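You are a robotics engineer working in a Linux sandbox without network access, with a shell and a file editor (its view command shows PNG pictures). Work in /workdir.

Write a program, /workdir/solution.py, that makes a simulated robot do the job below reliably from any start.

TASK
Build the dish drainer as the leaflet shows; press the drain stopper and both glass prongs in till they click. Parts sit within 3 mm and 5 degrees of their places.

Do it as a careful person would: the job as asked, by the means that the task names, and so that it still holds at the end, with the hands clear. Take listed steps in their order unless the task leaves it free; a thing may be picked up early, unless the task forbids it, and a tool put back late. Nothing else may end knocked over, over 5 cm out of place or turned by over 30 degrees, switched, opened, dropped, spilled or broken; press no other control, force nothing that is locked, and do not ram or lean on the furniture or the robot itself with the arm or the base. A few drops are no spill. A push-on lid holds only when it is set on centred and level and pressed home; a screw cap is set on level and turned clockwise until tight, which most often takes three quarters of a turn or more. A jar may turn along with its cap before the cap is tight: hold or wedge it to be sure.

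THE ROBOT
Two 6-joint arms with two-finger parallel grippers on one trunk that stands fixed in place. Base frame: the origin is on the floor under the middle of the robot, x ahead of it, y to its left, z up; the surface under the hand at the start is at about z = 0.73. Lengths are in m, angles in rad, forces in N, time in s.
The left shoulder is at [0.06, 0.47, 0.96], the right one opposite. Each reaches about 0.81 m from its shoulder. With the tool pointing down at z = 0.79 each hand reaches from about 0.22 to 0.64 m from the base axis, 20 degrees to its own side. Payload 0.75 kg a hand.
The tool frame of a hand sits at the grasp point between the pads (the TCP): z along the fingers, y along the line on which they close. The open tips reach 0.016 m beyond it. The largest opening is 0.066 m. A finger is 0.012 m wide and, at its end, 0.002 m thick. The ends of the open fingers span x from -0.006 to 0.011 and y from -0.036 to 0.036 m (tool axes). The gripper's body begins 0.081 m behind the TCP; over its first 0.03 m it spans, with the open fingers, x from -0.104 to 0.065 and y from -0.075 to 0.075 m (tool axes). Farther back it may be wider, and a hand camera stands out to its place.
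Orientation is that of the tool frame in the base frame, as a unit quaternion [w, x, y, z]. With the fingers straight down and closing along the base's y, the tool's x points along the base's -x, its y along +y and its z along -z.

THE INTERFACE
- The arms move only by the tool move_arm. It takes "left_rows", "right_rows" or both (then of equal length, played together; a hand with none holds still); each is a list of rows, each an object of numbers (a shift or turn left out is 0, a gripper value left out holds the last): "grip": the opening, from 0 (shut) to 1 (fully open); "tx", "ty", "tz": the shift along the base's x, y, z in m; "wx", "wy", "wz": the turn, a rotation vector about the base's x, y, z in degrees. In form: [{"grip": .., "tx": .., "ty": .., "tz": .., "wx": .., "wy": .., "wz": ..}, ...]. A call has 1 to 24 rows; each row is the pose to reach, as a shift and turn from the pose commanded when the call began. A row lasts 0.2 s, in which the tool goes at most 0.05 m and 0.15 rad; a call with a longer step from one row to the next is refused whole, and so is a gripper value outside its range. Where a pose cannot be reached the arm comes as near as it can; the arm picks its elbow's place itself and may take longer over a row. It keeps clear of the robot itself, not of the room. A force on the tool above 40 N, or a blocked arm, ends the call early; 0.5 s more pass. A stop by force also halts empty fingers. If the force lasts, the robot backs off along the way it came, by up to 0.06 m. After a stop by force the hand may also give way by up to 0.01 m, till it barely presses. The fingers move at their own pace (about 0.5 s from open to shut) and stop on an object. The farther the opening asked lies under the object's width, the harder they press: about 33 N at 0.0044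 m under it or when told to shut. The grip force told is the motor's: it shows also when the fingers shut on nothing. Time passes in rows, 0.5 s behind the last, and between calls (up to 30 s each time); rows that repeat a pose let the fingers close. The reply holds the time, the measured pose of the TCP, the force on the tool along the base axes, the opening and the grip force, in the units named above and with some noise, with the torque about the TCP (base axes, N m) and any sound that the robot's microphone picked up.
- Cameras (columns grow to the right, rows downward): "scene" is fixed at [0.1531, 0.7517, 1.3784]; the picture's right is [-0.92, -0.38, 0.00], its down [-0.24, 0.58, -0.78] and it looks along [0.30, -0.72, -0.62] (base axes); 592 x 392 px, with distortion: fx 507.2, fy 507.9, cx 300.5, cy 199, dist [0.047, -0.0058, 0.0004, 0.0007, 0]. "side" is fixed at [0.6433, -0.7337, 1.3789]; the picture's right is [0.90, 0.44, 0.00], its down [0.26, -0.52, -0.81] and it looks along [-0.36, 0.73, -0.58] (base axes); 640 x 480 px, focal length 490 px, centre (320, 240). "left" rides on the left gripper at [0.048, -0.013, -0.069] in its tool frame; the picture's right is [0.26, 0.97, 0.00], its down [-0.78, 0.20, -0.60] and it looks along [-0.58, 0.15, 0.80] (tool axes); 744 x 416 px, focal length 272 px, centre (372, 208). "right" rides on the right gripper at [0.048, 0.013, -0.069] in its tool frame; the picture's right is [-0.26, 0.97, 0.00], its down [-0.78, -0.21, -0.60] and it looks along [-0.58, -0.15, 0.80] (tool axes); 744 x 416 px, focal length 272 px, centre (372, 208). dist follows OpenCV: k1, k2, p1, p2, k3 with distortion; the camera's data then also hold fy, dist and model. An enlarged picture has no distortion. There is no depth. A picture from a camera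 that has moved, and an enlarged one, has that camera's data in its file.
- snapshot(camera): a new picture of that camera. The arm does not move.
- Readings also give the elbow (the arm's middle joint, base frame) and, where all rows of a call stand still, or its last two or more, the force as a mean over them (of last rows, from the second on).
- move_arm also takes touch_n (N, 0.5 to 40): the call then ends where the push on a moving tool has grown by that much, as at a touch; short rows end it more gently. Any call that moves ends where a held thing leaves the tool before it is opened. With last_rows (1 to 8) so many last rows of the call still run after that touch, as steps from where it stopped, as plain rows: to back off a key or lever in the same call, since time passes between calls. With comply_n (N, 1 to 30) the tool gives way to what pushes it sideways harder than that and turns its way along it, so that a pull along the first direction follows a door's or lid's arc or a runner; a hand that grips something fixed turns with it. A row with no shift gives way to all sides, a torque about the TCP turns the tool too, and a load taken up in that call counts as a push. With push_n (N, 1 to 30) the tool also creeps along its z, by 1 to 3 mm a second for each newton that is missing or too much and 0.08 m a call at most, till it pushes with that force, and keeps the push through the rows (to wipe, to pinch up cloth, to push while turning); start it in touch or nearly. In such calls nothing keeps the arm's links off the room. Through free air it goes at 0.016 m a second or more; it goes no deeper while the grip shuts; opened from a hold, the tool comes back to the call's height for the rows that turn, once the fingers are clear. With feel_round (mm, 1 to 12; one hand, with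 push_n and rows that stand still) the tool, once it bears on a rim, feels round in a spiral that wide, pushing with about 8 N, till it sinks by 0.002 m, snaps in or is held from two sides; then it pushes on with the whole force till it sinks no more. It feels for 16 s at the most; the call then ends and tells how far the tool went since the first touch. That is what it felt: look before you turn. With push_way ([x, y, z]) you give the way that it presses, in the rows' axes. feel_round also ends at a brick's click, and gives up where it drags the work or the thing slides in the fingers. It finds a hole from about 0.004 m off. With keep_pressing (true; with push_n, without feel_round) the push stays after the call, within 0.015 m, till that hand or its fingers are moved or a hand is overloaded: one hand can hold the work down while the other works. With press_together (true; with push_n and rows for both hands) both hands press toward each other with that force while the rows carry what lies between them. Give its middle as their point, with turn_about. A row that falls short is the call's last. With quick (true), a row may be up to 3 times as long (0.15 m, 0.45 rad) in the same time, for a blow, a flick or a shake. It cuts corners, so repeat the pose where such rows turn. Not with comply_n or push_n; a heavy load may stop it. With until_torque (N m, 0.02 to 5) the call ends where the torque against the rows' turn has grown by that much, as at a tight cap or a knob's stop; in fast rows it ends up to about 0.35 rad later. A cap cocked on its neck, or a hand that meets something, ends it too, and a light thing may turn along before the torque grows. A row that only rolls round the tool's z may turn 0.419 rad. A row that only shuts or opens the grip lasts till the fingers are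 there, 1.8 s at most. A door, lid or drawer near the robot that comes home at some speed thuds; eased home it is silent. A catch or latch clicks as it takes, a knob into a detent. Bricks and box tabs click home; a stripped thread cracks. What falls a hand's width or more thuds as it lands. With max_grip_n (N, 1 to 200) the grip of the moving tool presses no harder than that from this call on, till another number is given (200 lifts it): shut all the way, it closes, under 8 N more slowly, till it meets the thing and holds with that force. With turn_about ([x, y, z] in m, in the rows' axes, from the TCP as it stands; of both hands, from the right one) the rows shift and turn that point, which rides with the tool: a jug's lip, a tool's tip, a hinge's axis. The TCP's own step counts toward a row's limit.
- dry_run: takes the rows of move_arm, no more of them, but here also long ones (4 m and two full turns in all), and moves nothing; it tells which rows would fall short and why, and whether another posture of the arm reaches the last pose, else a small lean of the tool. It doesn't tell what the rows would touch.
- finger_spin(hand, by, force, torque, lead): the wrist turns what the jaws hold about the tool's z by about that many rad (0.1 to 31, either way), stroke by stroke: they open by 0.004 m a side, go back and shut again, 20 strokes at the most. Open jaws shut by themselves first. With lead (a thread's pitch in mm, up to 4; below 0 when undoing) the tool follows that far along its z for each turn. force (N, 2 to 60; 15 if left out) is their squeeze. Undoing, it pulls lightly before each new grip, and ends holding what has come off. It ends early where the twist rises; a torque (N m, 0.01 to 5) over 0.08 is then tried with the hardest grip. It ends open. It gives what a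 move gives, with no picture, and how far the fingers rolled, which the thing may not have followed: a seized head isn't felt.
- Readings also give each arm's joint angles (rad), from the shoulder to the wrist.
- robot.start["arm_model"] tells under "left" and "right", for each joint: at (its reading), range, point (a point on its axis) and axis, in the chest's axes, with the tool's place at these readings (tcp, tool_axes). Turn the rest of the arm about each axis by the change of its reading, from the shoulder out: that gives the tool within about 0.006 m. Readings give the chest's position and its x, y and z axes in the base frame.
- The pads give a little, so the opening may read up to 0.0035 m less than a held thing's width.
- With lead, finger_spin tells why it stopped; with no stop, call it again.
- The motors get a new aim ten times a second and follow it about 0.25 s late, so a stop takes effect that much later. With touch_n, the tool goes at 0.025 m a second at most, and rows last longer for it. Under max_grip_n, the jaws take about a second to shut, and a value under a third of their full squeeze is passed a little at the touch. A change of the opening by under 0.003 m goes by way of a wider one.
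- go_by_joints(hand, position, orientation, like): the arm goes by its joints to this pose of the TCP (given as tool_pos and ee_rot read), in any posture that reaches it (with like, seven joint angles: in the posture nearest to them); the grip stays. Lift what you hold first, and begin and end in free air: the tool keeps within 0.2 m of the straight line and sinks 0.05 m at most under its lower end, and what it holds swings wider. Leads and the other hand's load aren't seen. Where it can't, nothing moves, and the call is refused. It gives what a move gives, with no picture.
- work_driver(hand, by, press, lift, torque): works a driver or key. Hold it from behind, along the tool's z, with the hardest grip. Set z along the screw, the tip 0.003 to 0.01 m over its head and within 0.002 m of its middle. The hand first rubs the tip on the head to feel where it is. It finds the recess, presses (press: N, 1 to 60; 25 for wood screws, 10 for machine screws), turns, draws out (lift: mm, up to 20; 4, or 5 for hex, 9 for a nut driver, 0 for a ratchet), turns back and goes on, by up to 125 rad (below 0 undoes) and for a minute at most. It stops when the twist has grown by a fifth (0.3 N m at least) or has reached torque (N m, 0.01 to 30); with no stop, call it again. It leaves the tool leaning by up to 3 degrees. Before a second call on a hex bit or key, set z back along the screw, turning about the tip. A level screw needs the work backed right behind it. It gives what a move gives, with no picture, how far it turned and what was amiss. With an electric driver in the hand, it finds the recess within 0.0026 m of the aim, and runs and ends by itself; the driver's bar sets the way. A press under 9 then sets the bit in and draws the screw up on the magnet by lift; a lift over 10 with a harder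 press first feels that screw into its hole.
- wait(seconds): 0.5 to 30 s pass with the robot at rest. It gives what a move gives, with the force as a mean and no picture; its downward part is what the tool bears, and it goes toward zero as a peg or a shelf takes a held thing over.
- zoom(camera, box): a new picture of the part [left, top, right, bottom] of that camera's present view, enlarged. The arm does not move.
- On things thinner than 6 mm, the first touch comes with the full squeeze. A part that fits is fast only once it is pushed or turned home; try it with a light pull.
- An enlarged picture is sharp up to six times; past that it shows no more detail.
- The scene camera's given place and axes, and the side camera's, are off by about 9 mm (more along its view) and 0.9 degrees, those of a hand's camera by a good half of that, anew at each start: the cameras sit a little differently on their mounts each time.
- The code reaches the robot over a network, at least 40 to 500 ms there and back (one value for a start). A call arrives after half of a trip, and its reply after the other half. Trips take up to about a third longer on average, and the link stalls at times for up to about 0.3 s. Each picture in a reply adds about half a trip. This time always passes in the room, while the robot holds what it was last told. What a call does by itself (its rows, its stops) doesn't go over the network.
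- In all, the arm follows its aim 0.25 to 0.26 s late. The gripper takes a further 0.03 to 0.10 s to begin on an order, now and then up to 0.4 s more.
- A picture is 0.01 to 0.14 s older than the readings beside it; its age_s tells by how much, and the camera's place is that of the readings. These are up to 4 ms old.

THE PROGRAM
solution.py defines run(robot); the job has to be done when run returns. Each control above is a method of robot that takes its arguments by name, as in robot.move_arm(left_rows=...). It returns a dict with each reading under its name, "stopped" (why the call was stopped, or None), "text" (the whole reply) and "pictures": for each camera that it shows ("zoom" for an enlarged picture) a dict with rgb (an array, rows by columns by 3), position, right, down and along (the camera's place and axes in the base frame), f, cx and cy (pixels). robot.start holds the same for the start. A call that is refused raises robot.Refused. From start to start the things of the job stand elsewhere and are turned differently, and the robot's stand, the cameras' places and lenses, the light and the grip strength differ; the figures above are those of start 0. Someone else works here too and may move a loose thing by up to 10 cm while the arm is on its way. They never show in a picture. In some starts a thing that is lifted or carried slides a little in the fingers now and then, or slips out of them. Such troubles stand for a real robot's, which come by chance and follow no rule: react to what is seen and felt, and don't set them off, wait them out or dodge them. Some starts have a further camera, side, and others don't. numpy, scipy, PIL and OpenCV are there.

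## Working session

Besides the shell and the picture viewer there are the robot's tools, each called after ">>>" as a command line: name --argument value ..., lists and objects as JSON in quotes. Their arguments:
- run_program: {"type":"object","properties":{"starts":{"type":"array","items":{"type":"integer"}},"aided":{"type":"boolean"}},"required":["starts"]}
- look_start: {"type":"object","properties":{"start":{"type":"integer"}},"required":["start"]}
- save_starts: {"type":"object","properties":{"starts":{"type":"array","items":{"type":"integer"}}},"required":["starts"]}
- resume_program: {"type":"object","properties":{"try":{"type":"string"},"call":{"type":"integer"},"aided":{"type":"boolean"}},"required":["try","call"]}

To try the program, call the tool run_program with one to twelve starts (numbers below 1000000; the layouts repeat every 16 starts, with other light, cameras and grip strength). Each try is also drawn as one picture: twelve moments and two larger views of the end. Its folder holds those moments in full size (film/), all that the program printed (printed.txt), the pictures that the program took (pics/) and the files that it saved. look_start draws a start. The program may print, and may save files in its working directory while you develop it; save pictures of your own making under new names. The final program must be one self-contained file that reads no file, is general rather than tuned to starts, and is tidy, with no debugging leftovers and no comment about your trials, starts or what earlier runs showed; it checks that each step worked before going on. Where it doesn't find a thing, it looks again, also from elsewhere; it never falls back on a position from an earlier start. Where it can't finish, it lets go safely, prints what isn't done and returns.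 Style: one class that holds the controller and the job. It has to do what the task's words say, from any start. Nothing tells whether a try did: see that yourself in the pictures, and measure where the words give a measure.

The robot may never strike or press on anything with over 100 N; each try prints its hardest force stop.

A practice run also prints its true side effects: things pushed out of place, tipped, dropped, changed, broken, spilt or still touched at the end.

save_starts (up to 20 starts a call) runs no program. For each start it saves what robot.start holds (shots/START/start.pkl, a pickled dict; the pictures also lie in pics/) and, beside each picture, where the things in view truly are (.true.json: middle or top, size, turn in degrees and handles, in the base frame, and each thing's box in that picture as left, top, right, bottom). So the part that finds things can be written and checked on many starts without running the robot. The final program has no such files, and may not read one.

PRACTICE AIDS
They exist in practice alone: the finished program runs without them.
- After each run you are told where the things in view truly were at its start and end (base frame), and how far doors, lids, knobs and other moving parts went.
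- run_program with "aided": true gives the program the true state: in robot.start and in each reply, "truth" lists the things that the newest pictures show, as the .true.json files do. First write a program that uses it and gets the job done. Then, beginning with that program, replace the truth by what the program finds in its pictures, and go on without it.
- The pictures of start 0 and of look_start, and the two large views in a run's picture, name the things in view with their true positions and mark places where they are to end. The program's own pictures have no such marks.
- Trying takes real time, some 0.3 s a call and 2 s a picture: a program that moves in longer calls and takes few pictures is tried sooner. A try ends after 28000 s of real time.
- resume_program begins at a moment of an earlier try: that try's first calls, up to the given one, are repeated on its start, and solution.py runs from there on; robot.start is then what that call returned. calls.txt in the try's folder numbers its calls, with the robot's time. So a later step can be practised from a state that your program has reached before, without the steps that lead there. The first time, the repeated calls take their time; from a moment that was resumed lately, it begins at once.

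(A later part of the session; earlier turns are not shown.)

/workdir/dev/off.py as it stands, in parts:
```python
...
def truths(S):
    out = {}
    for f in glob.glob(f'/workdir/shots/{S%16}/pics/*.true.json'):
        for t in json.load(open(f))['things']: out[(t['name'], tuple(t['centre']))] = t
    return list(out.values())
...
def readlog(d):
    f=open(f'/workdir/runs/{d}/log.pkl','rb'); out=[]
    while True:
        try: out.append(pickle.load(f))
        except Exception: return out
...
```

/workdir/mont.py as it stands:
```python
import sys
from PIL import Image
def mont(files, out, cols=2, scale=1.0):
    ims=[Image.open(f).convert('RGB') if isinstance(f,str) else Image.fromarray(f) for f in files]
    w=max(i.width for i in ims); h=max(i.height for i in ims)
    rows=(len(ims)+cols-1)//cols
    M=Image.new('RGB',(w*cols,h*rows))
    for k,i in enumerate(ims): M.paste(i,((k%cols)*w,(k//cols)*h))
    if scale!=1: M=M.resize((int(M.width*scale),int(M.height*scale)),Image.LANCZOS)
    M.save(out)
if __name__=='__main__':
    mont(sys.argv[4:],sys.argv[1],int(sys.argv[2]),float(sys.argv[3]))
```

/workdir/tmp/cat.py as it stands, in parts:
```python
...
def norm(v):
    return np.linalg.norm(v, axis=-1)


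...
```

```bash
cd /workdir && cat src/f_job.py dev/wrap.py; ls dev runs | head -150
```

```text
    # ------------------------------------------------------------ looking for things

    def lookouts(self, places):
        views = []
        for x, y, heading, tilt in places:
            for arm in self.arms:
                if not arm.held:
                    self.travel(arm, frame((x, y * arm.side, 1.07), attitude(heading * arm.side, tilt)), OPENING)
                    views.append(self.snapshot(arm, blur=6))
        return views

    def survey(self):
        """Calibrates the hand cameras on the fingers and finds the whole kit."""
        views = [self.new_view(arm, self.robot.start['pictures'][arm.name], blur=8) for arm in self.arms]
        for view in views:
            self.fit(view, view.fingers)
        kinds = ('hoop holder', 'prong holder', 'divider rack', 'rail', 'rail', 'stopper', 'cup')
        missing = [self.base] + [self.new_thing(kind) for kind in kinds]
        for places in LOOKOUTS:
            views += self.lookouts(places)
            for thing in missing:
                if self.find(thing, views) and thing is self.base:
                    self.note_surroundings()
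            missing = [thing for thing in missing if not thing.parent]
            if not missing:
                return
        if not self.base.parent:
            raise RuntimeError('the base is not in sight')

    def note_surroundings(self):
        """Marks the space behind the base, where the leaflet leans, as one to keep out of."""
        self.first_place = frame(self.pose(self.base)[:3, 3])
        leaflet = self.first_place @ frame((0.13, 0, 0), rot((0, 30 * DEG, 0))) @ frame((0.05, 0, 0.155))
        self.fixtures.append((leaflet, np.array([0.05, 0.22, 0.155])))

    def root(self, thing):
        return thing if thing.parent is self.table else self.root(thing.parent)

    def search(self, thing):
        """Finds a thing again that is no longer where it was."""
        place = self.pose(thing)[:3, 3]
        thing.parent = None
        arms = sorted((arm for arm in self.arms if not arm.held), key=lambda arm: norm(arm.shoulder - place))
        views = []
        for arm in (arms[0], arms[0], arms[-1]):
            self.watch(arm, place[None], 0.36, -10, unlike=self.pose(arm))
            views.append(self.snapshot(arm, blur=4))
            if len(views) > 1 and self.find(thing, views, near=(place, 0.16)):
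                return True
        return any(self.find(thing, self.lookouts(places)) for places in LOOKOUTS)

    def confirm(self, thing, views, shift):
        """Measures a thing again, allowing for a small shift of what it stands on. Tells whether it is there."""
        root = self.root(thing)
        self.loosen(root.slot, self.slide_sd(self.pose(root), shift, min(shift / root.mesh.half.max(), 3 * DEG)))
        return self.fit_all(views, self.family(root)) > 0.5

    # ------------------------------------------------------------ taking

    def grasp(self, arm, thing, tool, opening):
        """Goes by sight to a tool pose given in a thing's axes, and shuts the fingers."""
        def short_of(distance):
            return self.pose(thing) @ tool @ frame((0, 0, -distance))

        def look(shift):
            if not self.confirm(thing, [self.snapshot(arm)], shift):
                self.line(arm, short_of(0.12), opening=OPENING)
                self.search(self.root(thing))
                raise RuntimeError('the %s is not where it was' % thing.kind)

        self.travel(arm, short_of(0.08), OPENING)
        look(3 * MM)
        self.line(arm, short_of(0.028), opening=opening)
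        look(MM)
        self.line(arm, short_of(0.008), 0.008)
        self.steer(arm, short_of(0))
        self.relax(arm)
        self.set_grip(arm, 0)

    def loosen_in_hand(self, arm, sd):
        self.loosen(arm.held.slot, sd * np.array([MM, MM, MM, DEG, DEG, DEG]), about=inverse(self.in_hand(arm)) @ frame(PAD))

    def pick(self, plan):
        arm, part = plan.arm, plan.part
        self.grasp(arm, part, plan.tool, plan.hold.opening)
        if not -3.8 * MM < arm.opening - plan.hold.width < 4 * MM:
            raise RuntimeError('the fingers missed the %s' % part.kind)
        # The pads centre and square the part; it keeps its place and turn along them.
        offset = gap(frame(PAD), inverse(self.pose(arm)) @ self.pose(part) @ plan.tool @ frame(PAD))
        self.put(part, arm, moved(frame(PAD), offset * [1, 0, 1, 0, 1, 0]) @ inverse(plan.tool @ frame(PAD)), np.zeros(6))
        arm.held = part
        self.loosen_in_hand(arm, [1, 0.5, 1, 0.8, 1, 0.8])
        self.line(arm, raised(self.pose(arm), 0.05), 0.007)

    # ------------------------------------------------------------ fitting

    def tool_over(self, plan, height):
        """The tool pose that has the held part so high over its seat."""
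        return raised(self.seat_pose(plan.seat), height) @ plan.spin @ inverse(self.in_hand(plan.arm))

    def offset(self, plan):
        """How far the part's lower end is off the line of its seat, and how high over it."""
        step = gap(self.seat_pose(plan.seat) @ plan.spin, self.pose(plan.part))
        swing = 0 if plan.part.kind in CLICKING else abs(step[5]) * plan.part.mesh.half[:2].max()
        return norm(step[:2]) + swing, step[2]

    def sights(self, plan, *heights):
        """The part's corners at some heights over its seat."""
        seat = self.seat_pose(plan.seat)
        return np.vstack([carry(raised(seat, height), plan.part.mesh.corners) for height in heights])

    def post_watcher(self, plan):
        feet = self.sights(plan, plan.seat.depth + 4 * MM)[::2]
        way = [self.joints_to(plan.arm, self.tool_over(plan, h)) for h in (0, plan.seat.depth, plan.seat.depth + 0.06)]
        self.watch(self.other(plan.arm), feet, 0.2, 25, avoid=way)

    def inspect(self, plan, first=False):
        """Measures the held part against its seat with both cameras. Tells whether the base is in place."""
        arm, watcher = plan.arm, self.other(plan.arm)
        points = np.vstack([self.sights(plan, self.offset(plan)[1]), self.sights(plan, max(plan.seat.depth - 0.03, 0))])
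        points = np.vstack([points + 0.012, points - 0.012])
        views = [self.snapshot(watcher) if first else self.close_up(watcher, points), self.snapshot(arm)]
        if not self.confirm(self.base, views, 3 * MM if first else 0.5 * MM):
            return False
        self.loosen_in_hand(arm, [1.5, 0.1, 1.5, 0.2, 1.5, 0.2])
        if self.fit_all(views[::-1], [plan.part]) < 0.45:
            self.loosen_in_hand(arm, [4, 1, 4, 3, 8, 2])
            if self.fit_all(views, [plan.part]) < 0.4:
                raise RuntimeError('the %s is not seen in the hand' % plan.part.kind)
        return True

    def lower(self, plan, height):
        """Comes down over the seat in steps that keep the joints turning one way, correcting as it goes."""
        for _ in range(5):
            aside, now = self.offset(plan)
            if now < height + 1.5 * MM and (aside < MM or now < height - 0.5 * MM):
                break
            step = np.clip(0.6 * (now - height), 3 * MM, 0.02)
            self.steer(plan.arm, self.tool_over(plan, min(max(now - step, height), now - MM)),
                       0.4 * DEG if now > plan.seat.depth + 8 * MM else DEG)

    def sink(self, plan):
        """Pushes the part down its seat, harder where it sticks. Tells whether it got home."""
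        arm, seat = plan.arm, plan.seat
        self.heard, push = '', 0.0
        for _ in range(40):
            height = self.offset(plan)[1]
            inside = height < seat.depth - 3 * MM
            step = np.clip(height / 3, 4 * MM, 0.012) if inside else 3.5 * MM
            self.steer(arm, self.tool_over(plan, max(height - step, -2 * MM)), push=push)
            now = self.offset(plan)[1]
            if seat.kind in CLICKING and ('click' in self.heard or 'snap' in self.heard):
                return True
            if height - now > MM:
                push /= 2
                continue
            if seat.kind not in CLICKING and now < 2 * MM:
                return True
            entered = now < seat.depth - 2 * MM
            push += 4 if entered else 2
            if push > ((2 if seat.kind in ('hoop', 'divider') else 6) if not entered else 24 if seat.kind in CLICKING else 12):
                break
        return False

    def place(self, plan):
        arm, seat = plan.arm, plan.seat
        self.travel(arm, self.tool_over(plan, seat.depth + 0.03))
        self.post_watcher(plan)
        if not self.inspect(plan, first=True):
            raise RuntimeError('the base is not where it was')
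        for _ in range(5):
            self.lower(plan, seat.depth + 0.014)
            self.inspect(plan)
            self.lower(plan, seat.depth + 0.006)
            self.inspect(plan)
            self.lower(plan, seat.depth + 0.002)
            if self.sink(plan):
                return
            self.relax(arm)
            self.inspect(plan)
            self.line(arm, raised(self.pose(arm), seat.depth + 0.022 - self.offset(plan)[1]), 0.007)
        raise RuntimeError('the %s does not go in' % seat.kind)

    def let_go(self, arm, opening):
        self.relax(arm)
        if arm.held:
            self.hand_over(arm.held, self.base, [0.7 * MM] * 3 + [DEG] * 3)
            arm.held = None
        self.set_grip(arm, opening)
        self.line(arm, self.pose(arm) @ frame((0, 0, -0.05)), 0.01)

    def install(self, plan):
        self.pick(plan)
        self.place(plan)
        self.let_go(plan.arm, plan.hold.opening)
        views = [self.close_up(self.other(plan.arm), self.sights(plan, -0.02, 0.02)), self.snapshot(plan.arm)]
        self.confirm(self.base, views, MM)
        aside, height = self.offset(plan)
        if aside > 6 * MM or height > 3 * MM:
            raise RuntimeError('the %s does not sit right' % plan.part.kind)

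    def settle(self, part, seat):
        """Records that a part sits in a seat."""
        parent = self.fitted('cup')[0] if seat.kind == 'divider' else self.base
        wobble = 0.15 if seat.kind in ('rail', 'cup') else 1.5
        self.put(part, parent, seat.rel, np.r_[[0.4 * MM] * 3, wobble * DEG, wobble * DEG, 0.3 * DEG])

    def slide_base(self, slide):
        arm = slide.arm
        self.grasp(arm, self.base, slide.tool, 0.016)
        start, before = self.pose(arm), self.pose(self.base)[:3, 3]
        try:
            for stop in slide.stops:
                self.line(arm, frame(stop) @ start, 0.008, push=0)
        finally:
            self.base.rel = frame((self.pose(arm) - start)[:3, 3] * [1, 1, 0]) @ self.base.rel
        self.let_go(arm, 0.016)
        self.line(arm, self.pose(arm) @ frame((0, 0, -0.07)), opening=OPENING)
        if not self.confirm(self.base, [self.snapshot(arm)], 8 * MM):
            self.search(self.base)

    # ------------------------------------------------------------ the job

    def next_plan(self):
        """The plan for the next seat in the leaflet's order."""
        waiting = [seat for seat in self.seats if not seat.part]
        plans = [self.best_plan(seat) for seat in waiting if seat.kind == waiting[0].kind]
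        if waiting[0].kind != 'hoop':
            return min(plans, key=lambda plan: plan.cost)
        # Hoops that need a free hole to change hands in go first; the others are set toward the watching hand.
        hardest = max(plans, key=lambda plan: plan.cost)
        if hardest.cost > self.EASY:
            return hardest
        return max(plans, key=lambda plan: plan.arm.side * self.seat_pose(plan.seat)[1, 3])

    def halfway_seat(self, plan):
        """A place on the base to set a part down at, so that it can be taken anew."""
        if plan.part.parent is self.base:
            return None
        if plan.part.kind in ('stopper', 'rail'):
            return new_seat(plan.part.kind, (RAILS[0][0], 0, 8), 0)
        free = [seat for seat in self.seats if seat.kind == plan.part.kind == 'hoop' and not seat.part and seat is not plan.seat]
        return min(free, key=lambda seat: abs(self.seat_pose(seat)[1, 3] - 0.03 * plan.arm.side), default=None)

    def advance(self):
        plan = self.next_plan()
        seat = plan.seat
        if plan.cost > self.EASY:
            slide = self.best_slide(seat)
            if slide:
                return self.slide_base(slide)
            halfway = self.halfway_seat(plan)
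            relay = halfway and self.best_plan(halfway)
            if relay and relay.cost < plan.cost - 0.7:
                self.install(relay)
                self.settle(relay.part, halfway)
                if seat.kind != 'hoop':
                    return
                plan = self.best_plan(seat)
        self.install(plan)
        self.settle(plan.part, seat)
        plan.part.seat, seat.part = seat, plan.part

    def build(self):
        self.survey()
        failures = 0
        while any(not seat.part for seat in self.seats) and failures < 8:
            try:
                self.advance()
            except RuntimeError as trouble:
                print('Trying again:', trouble)
                failures += 1
                for arm in self.arms:
                    if arm.held:
                        self.let_go(arm, arm.opening + 0.012)
                        failures = 9
        for arm in self.arms:
            self.park(arm)


def run(robot):
    DrainerBuilder(robot).build()


# ================= development wrapper =================
import pickle as _pk, time as _tm, traceback as _tb
class _Robot:
    def __init__(s, r):
        s.r, s.start, s.Refused, s.n, s.t, s.truth = r, r.start, r.Refused, 0, 0, r.start.get('truth')
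        s.f = open('log.pkl', 'wb'); s.txt = open('log.txt', 'w'); s.t0 = _tm.time(); s.keep('start', {}, r.start)
    def keep(s, name, k, r):
        for cam, p in r['pictures'].items(): p['file'] = '%03d_%s.png' % (s.n, cam)
        s.dump((name, s.n, k, dict(r, pictures={c: {a: b for a, b in p.items() if a != 'rgb'} for c, p in r['pictures'].items()})))
    def dump(s, x): _pk.dump(x, s.f); s.f.flush()
    def say(s, *a): print('%d %.0fs' % (s.n, s.t), *a, file=s.txt, flush=True)
    def __getattr__(s, name):
        def call(**k):
            r = getattr(s.r, name)(**k); s.n += 1; s.t = r.get('time_s', s.t); s.keep(name, k, r)
            if r['pictures']: s.truth = r.get('truth')
            if r['stopped'] or r.get('heard') or any('reach' in x for x in r): s.say('  !!', r['stopped'], r.get('heard'), [(x, v) for x, v in r.items() if 'reach' in x])
            return r
        return call
def _f(v, k=1e3, d=1): return '[' + ' '.join('%.*f' % (d, x * k) for x in np.ravel(v)) + ']'
def _g(g): return _f(g[:3]) + _f(g[3:], 1 / DEG)
class _Dev(DrainerBuilder):
    plan = None
    def new_view(s, arm, picture, blur=1.0):
        v = super().new_view(arm, picture, blur); v.file = picture['file']; return v
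    def fit(s, view, thing, *a, **k):
        r = super().fit(view, thing, *a, **k)
        if r[1]: s.fits = getattr(s, 'fits', [])[-40:] + ['%s%s:%.2f/%d' % (thing.kind[:2], view.file[-6], *r)]
        return r
    def keep_views(s, views):
        for v in views:
            W = inverse(s.pose(v.camera, v))
            s.robot.dump(('view', s.robot.n, v.file, dict(f=v.f, centre=v.centre, size=v.size, W=W, arm=v.arm.name,
                things=[(t.kind, W @ s.pose(t, v), t.parent.kind) for t in s.located()], fingers=[(a.opening, W @ s.pose(a, v)) for a in s.arms])))
    def find(s, thing, views, *a, **k):
        s.fits = []; r = super().find(thing, views, *a, **k); s.keep_views(views)
        s.robot.say('find', thing.kind, r, *((_f(s.pose(thing)[:3, 3], 1, 3), '%.0f' % (yaw_of(s.pose(thing)) / DEG)) if r else s.fits[:12])); return r
    def confirm(s, thing, views, *a, **k):
        s.fits = []; root = s.root(thing); T = s.pose(root); r = super().confirm(thing, views, *a, **k); s.keep_views(views)
        s.robot.say('  confirm', thing.kind, r, _g(gap(T, s.pose(root))), *s.fits[:14]); s.fits = []; s.views = views; return r
    def state(s, plan):
        S = s.seat_pose(plan.seat) @ plan.spin
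        return _g(gap(S, s.pose(plan.part)))
    def true_state(s, plan):
        tr = s.robot.truth or []; name = dict(rail='drainer rail', hoop='plate hoop', cup='cutlery cup', divider='cup divider', prong='glass prong', stopper='drain stopper')[plan.part.kind]
        B = [t for t in tr if t['name'] == 'drainer base']; c = s.box(plan.part)[0][:3, 3]; P = [t for t in tr if t['name'] == name and norm(c - t['centre']) < 0.025]
        if not B or not P: return ''
        P = min(P, key=lambda t: norm(c - t['centre']))
        return 'err ' + _f(c - s.box(s.base)[0][:3, 3] - (np.array(P['centre']) - B[0]['centre'])) + ' tilt %s' % P['tilt']
    def inspect(s, plan, *a, **k):
        H = s.in_hand(plan.arm)
        try: return super().inspect(plan, *a, **k)
        finally:
            s.keep_views(s.views)
            if plan.arm.held: s.robot.say('  inspect', s.state(plan), *s.fits, 'inhand', _g(gap(H, s.in_hand(plan.arm))), s.true_state(plan))
    def steer(s, arm, goal, *a, **k):
        super().steer(arm, goal, *a, **k)
        s.robot.say('    steer', s.state(s.plan) if arm.held else _g(gap(goal, s.pose(arm))), 'push', k.get('push'), 'e', _f(arm.command - arm.q, d=0), 'play', _f(arm.play, d=0), 'F', _f(arm.force, 1, 0))
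    def watch(s, arm, points, *a, **k):
        r = super().watch(arm, points, *a, **k); s.robot.say('  watch', arm.name, r, 'cam-target', _f(s.pose(arm.camera)[:3, 3] - points.mean(0), d=0)); return r
    def set_grip(s, arm, opening):
        super().set_grip(arm, opening); s.robot.say('  grip', opening, arm.opening)
    def install(s, plan):
        s.plan = plan; s.robot.say('INSTALL', plan.part.kind, plan.arm.name, _f(plan.seat.rel[:3, 3], d=0), 'cost %.2f' % plan.cost, 'toolz', _f(plan.tool[:3, 2], 1, 2), 'real %.0f' % (_tm.time() - s.robot.t0))
        try: return super().install(plan)
        except RuntimeError as e: s.robot.say('FAILED', e); raise
        finally:
            if plan.part.parent and s.base.parent: s.robot.say('END', s.state(plan), s.true_state(plan))
    def slide_base(s, slide):
        T = s.pose(s.base); s.robot.say('SLIDE', slide.arm.name, _f(slide.stops), _f(slide.tool[:3, 3]))
        super().slide_base(slide); s.robot.say('END slid', _g(gap(T, s.pose(s.base))))
def run(robot):
    r = _Robot(robot)
    try: _Dev(r).build()
    except Exception: r.say(_tb.format_exc()); print(_tb.format_exc()[-600:])
    r.say('FINISHED real %.0f cpu %.0f' % (_tm.time() - r.t0, _tm.process_time()))
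dev:
e1.py
e2.py
e3.py
e4.py
e5.py
e6.py
e7.py
e8.py
ed.py
kin.py
lg.sh
models.py
off.py
ov.py
replay.py
sm.sh
t1.py
t10.py
t11.py
t12.py
t13.py
t14.py
t15.py
t16.py
t17.py
t18.py
t2.py
t3.py
t4.py
t5.py
t6.py
t7.py
t8.py
t9.py
vis.py
wrap.py

runs:
001_start0
003_start1
004_start1
005_start15
006_start15
006_start31
007_start15
007_start5
007_start6
007_start8
008_start5
009_start10
009_start13
009_start14
009_start15
009_start4
010_start8
011_start0
011_start4
011_start8
012_start8
013_start8
014_start0
014_start1
014_start3
014_start5
014_start6
014_start7
015_start10
015_start11
015_start12
015_start13
015_start14
015_start15
015_start2
015_start3
015_start4
015_start6
015_start9
016_start15
017_start15
018_start0
018_start1
018_start9
```

```bash
cd /workdir && cat dev/ed.py dev/off.py dev/ov.py dev/replay.py dev/lg.sh dev/sm.sh dev/t9.py dev/t18.py; ls shots | head -50; nproc
```

```text
import glob
def sub(old, new, count=1):
    hits=[f for f in glob.glob('/workdir/src/*.py')+['/workdir/dev/wrap.py'] if old in open(f).read()]
    assert len(hits)==1, (hits, old[:60])
    s=open(hits[0]).read(); assert count==0 or s.count(old)==count, (s.count(old), old[:60])
    open(hits[0],'w').write(s.replace(old,new))
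def method(name, new):
    "replace a method (or function) of the solution"
    import re
    for f in glob.glob('/workdir/src/*.py'):
        s=open(f).read()
        mm=re.search(r'^( *)def %s\(.*?(?=^\1(?:def |# -----)|^\S|\Z)'%name, s, re.S|re.M) if ('    def %s('%name) in s else re.search(r'^()def %s\(.*?\n(?=\S|\Z)'%name, s, re.S|re.M)
        if mm:
            tail='' if not new.strip() else '\n\n' if mm.group(1) else '\n\n\n'
            open(f,'w').write(s[:mm.start()]+new.strip('\n')+tail+s[mm.end():]); return
    raise KeyError(name)
"offline helpers"
import sys, glob, json, pickle, time, types
sys.path.insert(0, '/workdir')
import numpy as np, cv2
from mont import mont
def load():
    src = '\n\n'.join(open(f).read() for f in sorted(glob.glob('/workdir/src/*.py')))
    m = types.ModuleType('sol'); open('/workdir/tmp/cat.py','w').write(src)
    exec(compile(src, '/workdir/tmp/cat.py', 'exec'), m.__dict__); return m
def truths(S):
    out = {}
    for f in glob.glob(f'/workdir/shots/{S%16}/pics/*.true.json'):
        for t in json.load(open(f))['things']: out[(t['name'], tuple(t['centre']))] = t
    return list(out.values())
NAME = {'base':'drainer base','rail':'drainer rail','hoop':'plate hoop','cup':'cutlery cup','divider':'cup divider','prong':'glass prong','stopper':'drain stopper'}
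def draw(m, b, view, things=None, scale=1):
    im = np.clip(view.image,0,255).astype(np.uint8)
    im = cv2.resize(im, None, fx=scale, fy=scale, interpolation=cv2.INTER_CUBIC)
    for t in things or b.located() + [view.fingers]:
        M = m.inverse(b.pose(view.camera, view)) @ b.pose(t, view)
        p = m.contour(view, t.mesh, M, *b.scene(view))
        if p is None: continue
        for (u, v), e in zip(p.uv, p.either):
            x, y = int(round((u+.5)*scale-.5)), int(round((v+.5)*scale-.5))
            im[y, x] = (0,255,255) if e else (255,0,0)
    return im
def readlog(d):
    f=open(f'/workdir/runs/{d}/log.pkl','rb'); out=[]
    while True:
        try: out.append(pickle.load(f))
        except Exception: return out
def saved_views(d):
    return {x[2]:x[3] for x in readlog(d) if x[0]=='view'}
def as_view(m, d, name, v, meshes):
    from PIL import Image
    view=types.SimpleNamespace(image=np.array(Image.open(picmap(d)[name]).convert('RGB')).astype('f4'),f=v['f'],centre=v['centre'],size=v['size'])
    scene=[(meshes[k],M) for k,M,_ in v['things']]+[(m.finger_mesh(o),M) for o,M in v['fingers']]
    return view,scene
def overlay(m, d, name, v, meshes, scale=1, marks=True):
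    view,scene=as_view(m,d,name,v,meshes)
    im=view.image*min(2.5,200/np.percentile(view.image,95))
    im=cv2.resize(np.clip(im,0,255).astype(np.uint8),None,fx=scale,fy=scale,interpolation=cv2.INTER_CUBIC if scale>1 else cv2.INTER_AREA)
    for model,M in scene if marks else []:
        p=m.contour(view,model,M,scene,v['W'][:3,2])
        if p is None: continue
        for (u,w),e in zip(p.uv,p.either): im[int(round((w+.5)*scale-.5)),int(round((u+.5)*scale-.5))]=(0,255,255) if e else (255,0,0)
    cv2.putText(im,name,(3,12),0,.45,(255,255,0)); return im
import os, functools
@functools.lru_cache(None)
def picmap(d):
    mine=[p['file'] for x in readlog(d) if x[0]!='view' and x[1]>0 for p in x[3]['pictures'].values()]
    theirs=sorted((f for f in glob.glob(f'/workdir/runs/{d}/pics/*.png') if not os.path.basename(f).startswith('000')),key=lambda f:int(os.path.basename(f).split('_')[0]))
    return dict(zip(mine,theirs),**{f'000_{c}.png':f'/workdir/runs/{d}/pics/000_{c}.png' for c in ('left','right')})
"ov.py run cols scale n n n (negative n: no marks)"
from off import *
from PIL import Image
m=load(); meshes=m.all_meshes(); d=sys.argv[1]; V=saved_views(d); ims=[]; sc=float(sys.argv[3])
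for n in map(int,sys.argv[4:]):
    name=min(picmap(d),key=lambda k:abs(int(k.split('_')[0])-abs(n))); f=picmap(d)[name]; s=sc*744/Image.open(f).width
    ims.append(overlay(m,d,name,V[name],meshes,s,n>0) if name in V else cv2.resize(np.array(Image.open(f).convert('RGB')),None,fx=s,fy=s))
mont(ims,'/workdir/tmp/a.png',int(sys.argv[2]))
"replay a logged run offline up to a call"
from off import *
from PIL import Image
class Halt(BaseException): pass
class Replay:
    Refused=ValueError
    def __init__(s,d,stop):
        s.d,s.stop,s.n=d,stop,0; s.L=[x for x in readlog(d) if x[0]!='view']; s.start=s.reply(0)
    def reply(s,n):
        r=s.L[n][3]
        for c,p in r['pictures'].items():
            if p['file'] in picmap(s.d): p['rgb']=np.array(Image.open(picmap(s.d)[p['file']]).convert('RGB'))
        return r
    def __getattr__(s,name):
        def call(**k):
            s.n+=1
            if s.n>s.stop or s.n>=len(s.L): raise Halt
            if s.L[s.n][0]!=name and not {name,s.L[s.n][0]}=={'zoom','snapshot'}: print('MISMATCH',s.n,name,s.L[s.n][0]); raise Halt
            return s.reply(s.n)
        return call
def module(d):
    src=open('/workdir/tmp/sol_%s.py'%d[:3]).read().split('# ================= development')[0]
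    m=types.ModuleType('sol'); exec(compile(src,'/workdir/tmp/sol_%s.py'%d[:3],'exec'),m.__dict__); return m
def at_view(d,n,new=None):
    "state right after the picture of call n was taken; returns module, builder, views"
    cache=f'/workdir/tmp/state_{d}_{n}.pkl'; m=module(d)
    if not os.path.exists(cache):
        r=Replay(d,n); b=m.DrainerBuilder(r); views=[]; nv=b.new_view
        def new_view(*a,**k):
            views.append(nv(*a,**k))
            if r.n>=n: raise Halt
            return views[-1]
        b.new_view=new_view
        try: b.build()
        except Halt: pass
        del b.new_view; b.robot=types.SimpleNamespace(start=r.start)
        pickle.dump((b.__dict__,views[-8:]),open(cache,'wb'))
    state,views=pickle.load(open(cache,'rb')); m=new or m
    b=m.DrainerBuilder.__new__(m.DrainerBuilder); b.__dict__.update(state)
    return m,b,views
#!/bin/sh
# lg.sh run from to [nosteer]
awk -v a=$2 -v b=$3 '$1>=a && $1<=b' /workdir/runs/$1/log.txt | grep -v "confirm base True" | grep -v "${4:-zzzz}" | sed 's/ e \[.*F/ F/; s/; the commanded pose.*//; s/ real [0-9]*//; s/^\([0-9]*\) [0-9]*s */\1 /' | cut -c1-${W:-170}
#!/bin/sh
# sm.sh run start...
r=$1; shift
for s in "$@"; do echo "== $s: $(grep -E "INSTALL|FAILED|SLIDE|FINISHED|PASS|!! [^N]|reach" /workdir/runs/${r}_start$s/log.txt | sed 's/^\([0-9]*\) [0-9]*s */\1 /; s/ toolz.*//; s/INSTALL //; s/ left / L /; s/ right / R /; s/cost //; s/\(SLIDE .\) \[[^ ]* [^ ]* [^ ]* \([^ .]*\)[^ ]* \([^ .]*\).*/\1 \2 \3/; s/ \[\([-0-9]*\) \([-0-9]*\) [0-9]*\]/ \1,\2/' | cut -c1-70 | tr '\n' '|')"; done
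"offline planning on true layouts"
from off import *
m = load()
def setup(S):
    st=pickle.load(open(f'/workdir/shots/{S}/start.pkl','rb'))
    b=m.DrainerBuilder(types.SimpleNamespace(start=st)); tr=truths(S)
    if S==10: tr.append(dict(name='prong holder',centre=[.711,-.224],yaw=91))
    for kind in ['base','hoop holder','prong holder','divider rack','rail','cup','stopper']:
        c=[t for t in tr if t['name']==NAME.get(kind,kind)]
        if not c: print('   missing',kind)
        for t in c:
            th=b.base if kind=='base' else b.new_thing(kind)
            b.put(th,b.table,m.flat(*t['centre'][:2],0,np.radians(t['yaw'])),np.zeros(6))
    b.note_surroundings()
    return b
if __name__=='__main__':
  for S in map(int, sys.argv[1:]):
    b=setup(S); t0=time.time(); out=[]
    def slide(sl):
        out.append('[SLIDE %s %s]'%(sl.arm.name[0],np.round(sl.stops[-1][:2]*100).astype(int))); b.base.rel=m.frame(sl.stops[-1])@b.base.rel
    def install(plan):
        out.append('%s%s%d:%.1f%s'%(plan.seat.kind[0],plan.arm.name[0].upper(),round(np.degrees(np.arccos(-plan.tool[2,2]))),plan.cost,'!!' if plan.cost>2.5 else ''))
    b.slide_base,b.install=slide,install
    while any(not s.part for s in b.seats) and len(out)<30:
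        try: b.advance()
        except RuntimeError as e: out.append(str(e)); break
    print(S,np.round(b.first_place[:2,3],2),' '.join(out),'%.0fs'%(time.time()-t0))
from off import *
np.set_printoptions(precision=1,suppress=True,linewidth=220)
A=[];R=[]
for d in sorted(os.path.basename(p) for p in glob.glob('/workdir/runs/01[345]_*')):
    L=[x for x in readlog(d) if x[0] in('snapshot','zoom')]; last=None; hist=[]
    for x in L:
        tr=x[3]['truth']; B=[t for t in tr if t['name']=='drainer base']; ra=[t for t in tr if t['name']=='drainer rail' and t['centre'][2]==.749]
        if not B or len(ra)<2: continue
        a,b=(np.array(t['centre']) for t in ra)
        if abs(np.linalg.norm(a-b)-.11)>.003: continue
        y=np.radians(B[0]['yaw']); u=np.array([np.cos(y),np.sin(y),0]); c=(a+b)/2; r=(c-B[0]['centre'])@u*1e3+46
        H=[((t['centre']-c)@u*1e3,t['tilt']) for t in tr if t['name']=='plate hoop' and t['centre'][2]==.789 and np.linalg.norm((t['centre']-c)[:2])<.08]
        H=sorted(H); H=[((h+16)%32-16,t) for h,t in H]; s=''.join(str(int(t)) for h,t in H)
        if not hist or hist[-1]!=s: hist.append(s)
        if len(H)==5: last=(r,H)
    if last: print(d,'rails %.1f'%last[0],np.array(last[1])[:,0],' '.join(hist)[:110]); A+=last[1]; R.append(last[0])
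A=np.array(A)
for t in range(6): print(t,(A[:,1]==t).sum(),np.abs(A[A[:,1]==t,0]).mean().round(2) if (A[:,1]==t).any() else '',end=' | ')
print(np.mean(R),np.std(R)); print([t for t in tr if t['name']=='plate hoop'][:1])
0
1
10
11
12
13
14
15
2
3
4
5
6
7
8
9
2
```

View /workdir/start0/pics/000_scene.png

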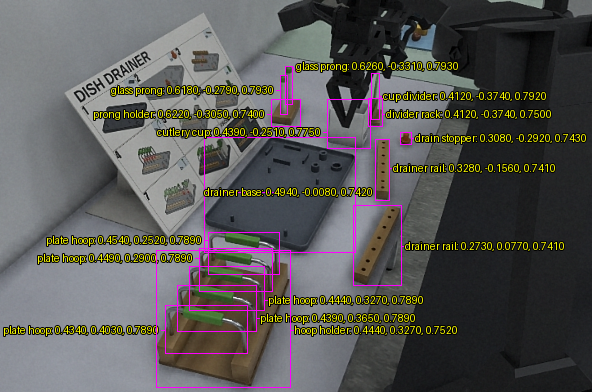

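```bash
cd /workdir/dev && cat > t19.py <<'E'
from off import *
for S in range(16):
    tr=truths(S); o=[]
    for k in ['drainer base','hoop holder','drainer rail','drain stopper','cutlery cup','divider rack','prong holder']:
        for t in tr:
            if t['name']==k: o.append('%s %.2f,%.2f/%d'%(k.split()[-1][:2] if 'holder' not in k else k[:2],*t['centre'][:2],t['yaw']))
    print(S,' | '.join(o))
print(set(t['name'] for S in range(16) for t in truths(S)))
E
python3 t19.py; time python3 t9.py 0 1 2 3 4 5 6 7 8 9 10 11 12 13 14 15
```

```text
0 ba 0.49,-0.01/-89 | ho 0.44,0.33/-82 | ra 0.27,0.08/-92 | ra 0.33,-0.16/-76 | st 0.31,-0.29/-37 | cu 0.44,-0.25/-87 | ra 0.41,-0.37/-81 | pr 0.62,-0.30/-81
1 ba 0.54,0.04/-87 | ho 0.61,0.37/-84 | ra 0.35,0.18/-98 | ra 0.37,-0.05/-107 | st 0.36,-0.30/-127 | cu 0.50,-0.19/3 | ra 0.42,-0.22/-75
2 ba 0.54,-0.03/-91 | ho 0.54,0.28/-63 | ra 0.38,0.11/-102 | ra 0.40,-0.14/-88 | st 0.45,-0.23/-65 | cu 0.41,-0.33/10 | ra 0.51,-0.38/-97 | pr 0.59,-0.32/-68
3 ba 0.55,0.11/-90 | ho 0.52,0.43/-80 | ra 0.34,0.20/-79 | ra 0.38,-0.06/-91 | st 0.36,0.07/-63 | cu 0.48,-0.14/-93 | pr 0.58,-0.12/-94
4 ba 0.54,0.06/-85 | ho 0.57,0.36/-86 | ra 0.37,0.34/-70 | ra 0.36,-0.01/-80 | st 0.70,-0.34/-32 | cu 0.48,-0.21/-108 | ra 0.37,-0.18/-80 | pr 0.60,-0.23/-93
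5 ba 0.46,-0.07/-88 | ho 0.52,0.27/-71 | ra 0.27,0.10/116 | ra 0.27,-0.17/-109 | st 0.41,-0.44/-85 | cu 0.29,-0.42/-78 | ra 0.28,-0.32/-96 | pr 0.54,-0.36/-118
6 ba 0.42,-0.05/-89 | ho 0.46,0.27/-107 | ra 0.27,0.09/89 | ra 0.26,-0.15/-84 | st 0.23,-0.29/-136 | cu 0.31,-0.38/8 | ra 0.43,-0.37/-85
7 ba 0.47,-0.08/-93 | ho 0.53,0.28/-98 | ra 0.36,0.21/108 | ra 0.29,0.06/-89 | st 0.32,-0.12/-153 | cu 0.30,-0.23/-175 | pr 0.57,-0.32/-85
8 ba 0.47,-0.02/-89 | ho 0.49,0.33/-96 | ra 0.30,0.11/-80 | ra 0.33,-0.12/-90 | st 0.28,-0.25/-162 | cu 0.34,-0.34/-115 | ra 0.43,-0.39/-97 | pr 0.57,-0.30/-89
9 ba 0.49,-0.05/-88 | ho 0.43,0.24/-93 | ra 0.30,0.19/75 | ra 0.31,-0.10/112 | st 0.38,-0.35/-88 | cu 0.45,-0.30/-168 | ra 0.52,-0.45/-73 | pr 0.55,-0.29/-90
10 ba 0.57,0.01/-89 | ho 0.57,0.38/-118 | ra 0.42,0.26/-96 | ra 0.39,-0.09/-91 | st 0.48,-0.24/84 | cu 0.44,-0.34/45 | ra 0.55,-0.30/-73
11 ba 0.55,0.05/-86 | ho 0.54,0.37/-100 | ra 0.36,0.24/68 | ra 0.34,-0.17/90 | st 0.53,-0.38/-3 | cu 0.42,-0.21/20 | ra 0.51,-0.29/-98 | pr 0.59,-0.22/-87
12 ba 0.47,-0.10/-92 | ho 0.47,0.23/-112 | ra 0.30,0.17/-103 | ra 0.33,-0.09/-86 | st 0.37,-0.37/85 | cu 0.43,-0.31/-94 | ra 0.45,-0.40/-55 | pr 0.56,-0.34/-90
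13 ba 0.54,-0.07/-90 | ho 0.56,0.26/-98 | ra 0.37,-0.00/-115 | ra 0.37,-0.31/91 | st 0.42,-0.49/-177 | cu 0.59,-0.42/-75 | ra 0.48,-0.31/-63 | pr 0.60,-0.31/-92
14 ba 0.43,-0.13/90 | ho 0.46,0.22/-60 | ra 0.25,0.09/-82 | ra 0.27,-0.19/-97 | st 0.40,-0.45/169 | cu 0.54,-0.49/139 | ra 0.26,-0.36/-121 | pr 0.53,-0.36/-90
15 ba 0.45,0.08/-92 | ho 0.35,0.40/-77 | ra 0.22,0.27/86 | ra 0.21,-0.15/89 | st 0.41,-0.18/121 | cu 0.30,-0.15/-62 | ra 0.44,-0.26/-57 | pr 0.54,-0.20/-94
{'glass prong', 'cup divider', 'hoop holder', 'drainer rail', 'plate hoop', 'leaflet', 'prong holder', 'drainer base', 'cutlery cup', 'drain stopper', 'divider rack'}
0 [ 0.49 -0.01] sR10:0.1 rL5:0.1 [SLIDE l [-4  3]] rL35:0.8 hL0:0.1 hL5:0.1 hL15:0.2 hL20:0.5 hL25:2.0 cR10:0.2 dR25:0.3 pR15:0.1 pR15:0.1 3s
   missing prong holder
1 [0.54 0.04] sR5:0.1 rL10:0.2 [SLIDE l [-1  5]] rL30:0.6 hL5:0.1 hL10:0.1 hL15:0.3 hL25:0.7 [SLIDE r [-9  0]] hL15:0.2 cR25:0.4 dR35:0.5 no prong is in sight 2s
2 [ 0.54 -0.03] sR0:0.0 rL25:0.4 [SLIDE r [ 0 -4]] [SLIDE r [0 6]] rL35:4.4!! [SLIDE r [-10   0]] rL25:0.4 hL5:0.1 hL10:0.1 hL15:0.4 hL25:1.0 hL35:2.6!! cR0:0.1 dR10:0.1 pR5:0.0 pR5:0.0 5s
   missing divider rack
3 [0.55 0.11] sR20:0.2 rL0:0.1 rL35:1.0 hL5:0.1 hL10:0.1 hL15:0.2 hL20:0.4 hL25:1.2 [SLIDE r [-10  -1]] cR30:0.5 no divider is in sight 2s
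4 [0.54 0.06] sR30:0.4 rL5:0.1 [SLIDE l [-10   2]] rL5:0.2 hL0:0.0 hL0:0.1 hL0:0.1 hL5:0.1 hL15:0.2 cR20:0.3 dR35:0.5 pR10:0.1 pR15:0.1 3s
5 [ 0.46 -0.07] sR5:0.0 rR0:0.1 rR30:0.6 [SLIDE l [-10  11]] hL0:0.1 hL0:0.1 hL0:0.1 hL0:0.1 hL10:0.1 cR5:0.0 dR5:0.1 pR0:0.0 pR0:0.0 4s
   missing prong holder
6 [ 0.42 -0.05] sR15:0.1 rL5:0.1 [SLIDE r [-1 -3]] rR10:0.4 [SLIDE r [-9  8]] hL0:0.0 hL0:0.1 hL0:0.1 hL0:0.1 hL10:0.2 cR5:0.1 dR0:0.1 no prong is in sight 4s
   missing divider rack
7 [ 0.47 -0.08] sR0:0.0 rR5:0.1 rL30:1.4 rR30:0.6 [SLIDE l [-10   8]] hL0:0.0 hL0:0.1 hL5:0.1 hL10:0.1 hL20:0.6 cR0:0.1 no divider is in sight 4s
8 [ 0.47 -0.02] sR5:0.0 rL5:0.1 rL30:0.7 [SLIDE l [-8  8]] hL0:0.0 hL0:0.0 hL0:0.1 hL0:0.1 hL10:0.1 cR5:0.1 dR15:0.2 pR0:0.0 pR5:0.0 4s
9 [ 0.49 -0.05] sR0:0.3 rL20:0.2 [SLIDE r [-8  0]] rL30:1.1 [SLIDE r [-2  2]] hL0:0.1 hL5:0.1 hL15:0.3 hL25:1.2 hL40:3.8!! cR0:0.1 dR0:0.1 pR0:0.0 pR0:0.0 5s
10 [0.57 0.01] sR5:0.0 rL20:0.4 [SLIDE l [-5  6]] rL30:0.7 hL5:0.1 hL10:0.1 hL15:0.3 hL20:0.7 [SLIDE r [-5  2]] hL15:0.3 cR30:0.6 dR45:0.7 pR40:0.5 pR45:1.0 3s
11 [0.55 0.05] sR10:0.1 rL10:0.2 [SLIDE l [-9  3]] rL35:2.4 hL0:0.0 hL0:0.0 hL5:0.1 hL10:0.1 hL15:0.4 cR30:0.5 dR45:0.7 pR10:0.1 pR15:0.1 3s
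12 [ 0.47 -0.1 ] sR35:0.7 rR0:0.1 rR35:0.8 [SLIDE r [-10   3]] hL5:0.1 hR35:0.4 hL5:0.1 hR25:1.3 hL5:0.1 hL10:0.1 hL20:0.6 cR0:0.1 dR0:0.1 pR0:0.0 pR0:0.0 5s
13 [ 0.54 -0.07] sR5:0.0 rR20:0.4 [SLIDE r [0 5]] rL35:1.9 [SLIDE r [-10   2]] rL25:0.4 hL20:0.2 hR40:0.6 hL5:0.1 hL10:0.1 hL20:0.4 hL25:1.1 cR5:0.1 dR15:0.2 pR5:0.0 pR10:0.0 5s
14 [ 0.43 -0.13] sR20:0.3 rR5:0.1 rR5:0.9 [SLIDE r [-10   6]] hL30:0.4 hR0:0.1 hL30:0.4 hR0:0.1 hL30:0.4 hR0:0.1 hL30:0.4 hR0:0.1 hL25:1.1 cR5:0.1 dR10:0.4 pR10:0.0 pR20:0.1 6s
15 [0.45 0.08] sR0:0.0 rL12:1.3 rL26:12.1!! hL0:0.0 hL0:0.0 hL0:0.1 hL5:0.1 hL10:0.2 cR25:0.4 dR35:0.5 pR5:0.0 pR15:0.1 3s
real	1m2.799s
user	1m2.029s
sys	0m0.109s
```

```bash
cd /workdir && ls runs/015_start2 runs/015_start2/film | head -40; cat runs/015_start2/printed.txt | head; cd dev; cat > t20.py <<'E'
from off import *
np.set_printoptions(precision=2,suppress=True,linewidth=220)
NOM=dict([('drain stopper',[(110,-74)]),('drainer rail',[(-46,-55),(-46,55)]),('cutlery cup',[(113,44)]),('cup divider',[(113,44)]),('glass prong',[(85,-34),(135,-34)])])
A={}
for d in sorted(os.path.basename(p) for p in glob.glob('/workdir/runs/01[345]_*')):
    last={}
    for x in readlog(d):
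        if x[0] not in('snapshot','zoom'): continue
        tr=x[3]['truth']; B=[t for t in tr if t['name']=='drainer base']
        if not B: continue
        y=np.radians(B[0]['yaw']); R=np.array([[np.cos(y),np.sin(y)],[-np.sin(y),np.cos(y)]])
        for t in tr:
            for k,n in enumerate(NOM.get(t['name'],[])):
                e=R@(np.array(t['centre'])-B[0]['centre'])[:2]*1e3-n
                if np.linalg.norm(e)<4: last[t['name'],k]=e
    for k,e in last.items(): A.setdefault(k,[]).append(e)
for k,v in A.items(): print(k,len(v),np.mean(v,0),np.std(v,0))
print(B[0])
E
python3 t20.py
```

```text
runs/015_start2:
calls.txt
film
film.png
log.pkl
log.txt
pics
printed.txt
solution.py

runs/015_start2/film:
00_0s.png
01_38s.png
02_72s.png
03_108s.png
04_151s.png
05_214s.png
06_305s.png
07_422s.png
08_588s.png
09_688s.png
10_804s.png
11_931s.png
('drain stopper', 0) 18 [-1.04  0.03] [0.69 0.76]
('drainer rail', 0) 15 [-0.88 -0.  ] [0.58 0.45]
('drainer rail', 1) 14 [-1.09  0.06] [0.47 0.39]
('cutlery cup', 0) 11 [-0.56 -0.64] [0.55 0.63]
('cup divider', 0) 10 [-0.34 -0.62] [0.55 0.67]
('glass prong', 0) 10 [-0.91 -0.02] [0.5  0.68]
('glass prong', 1) 10 [-0.95  0.12] [0.46 0.79]
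{'name': 'drainer base', 'centre': [0.391, -0.055, 0.742], 'size': [0.32, 0.21, 0.024], 'yaw': -91.0, 'tilt': 0, 'foot_top_z': [0.73, 0.754]}
```

```bash
cd /workdir && python3 --version && python3 -c "import scipy,numpy;print(scipy.__version__,numpy.__version__)"; cat dev/e7.py | head -60; grep -h "grip 0 " runs/015_start{2,3,4}/log.txt | awk '{print $5}' | tr '\n' ' '
```

```text
Python 3.13.15
1.16.1 2.3.5

def run(robot):
    r = _Robot(robot); b = _Dev(r); arm = b.arms[1]
    b.travel(arm, frame((0.5, -0.47, 0.98), attitude(0, 0)))
    def series(name, n, rows, **k):
        P = []
        for _ in range(n): P.append(r.move_arm(right_rows=rows, **k)['right_tool_pos'])
        D = np.diff(P, axis=0)
        r.say(name); [r.say('  ', 'xyz'[a], _f(D[:, a])) for a in range(3)]
    series('y .3', 24, [dict(ty=.0003)])
    series('y 1', 16, [dict(ty=.001)])
    series('y 3', 16, [dict(ty=.003)])
    series('y -3 hold', 14, [dict(ty=-.003)] * 3)
    series('y -3 in 6', 14, [dict(ty=-.0005 * k) for k in range(1, 7)])
    series('y 3 touch', 12, [dict(ty=.003)], touch_n=35)
    series('y -10', 10, [dict(ty=-.01)])
    series('z -3', 20, [dict(tz=-.003)])
    series('y 2 w', 14, [dict(ty=.002, tz=-.002, tx=.0003, wz=.2, wx=.1)])
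0.0126 0.0231 0.0027 0.0027 0.0027 0.0231 0.0027 0.0231 0.0111 0.0111 0.0111 0.0111 0.0111 0.0111 0.0111 0.0111 0.0552 0.003 0.0147 0.0147 0.0126 0.0231 0.0231 0.0109 0.0109 0.0109 0.0109 0.0109 0.0027 0.0551 0.0027 0.0146 0.0146 0.0126 0.023 0.0028 0.023 0.011 0.011 0.011 0.011 0.011 0.0551 0.0028 0.0145 0.0145 
```

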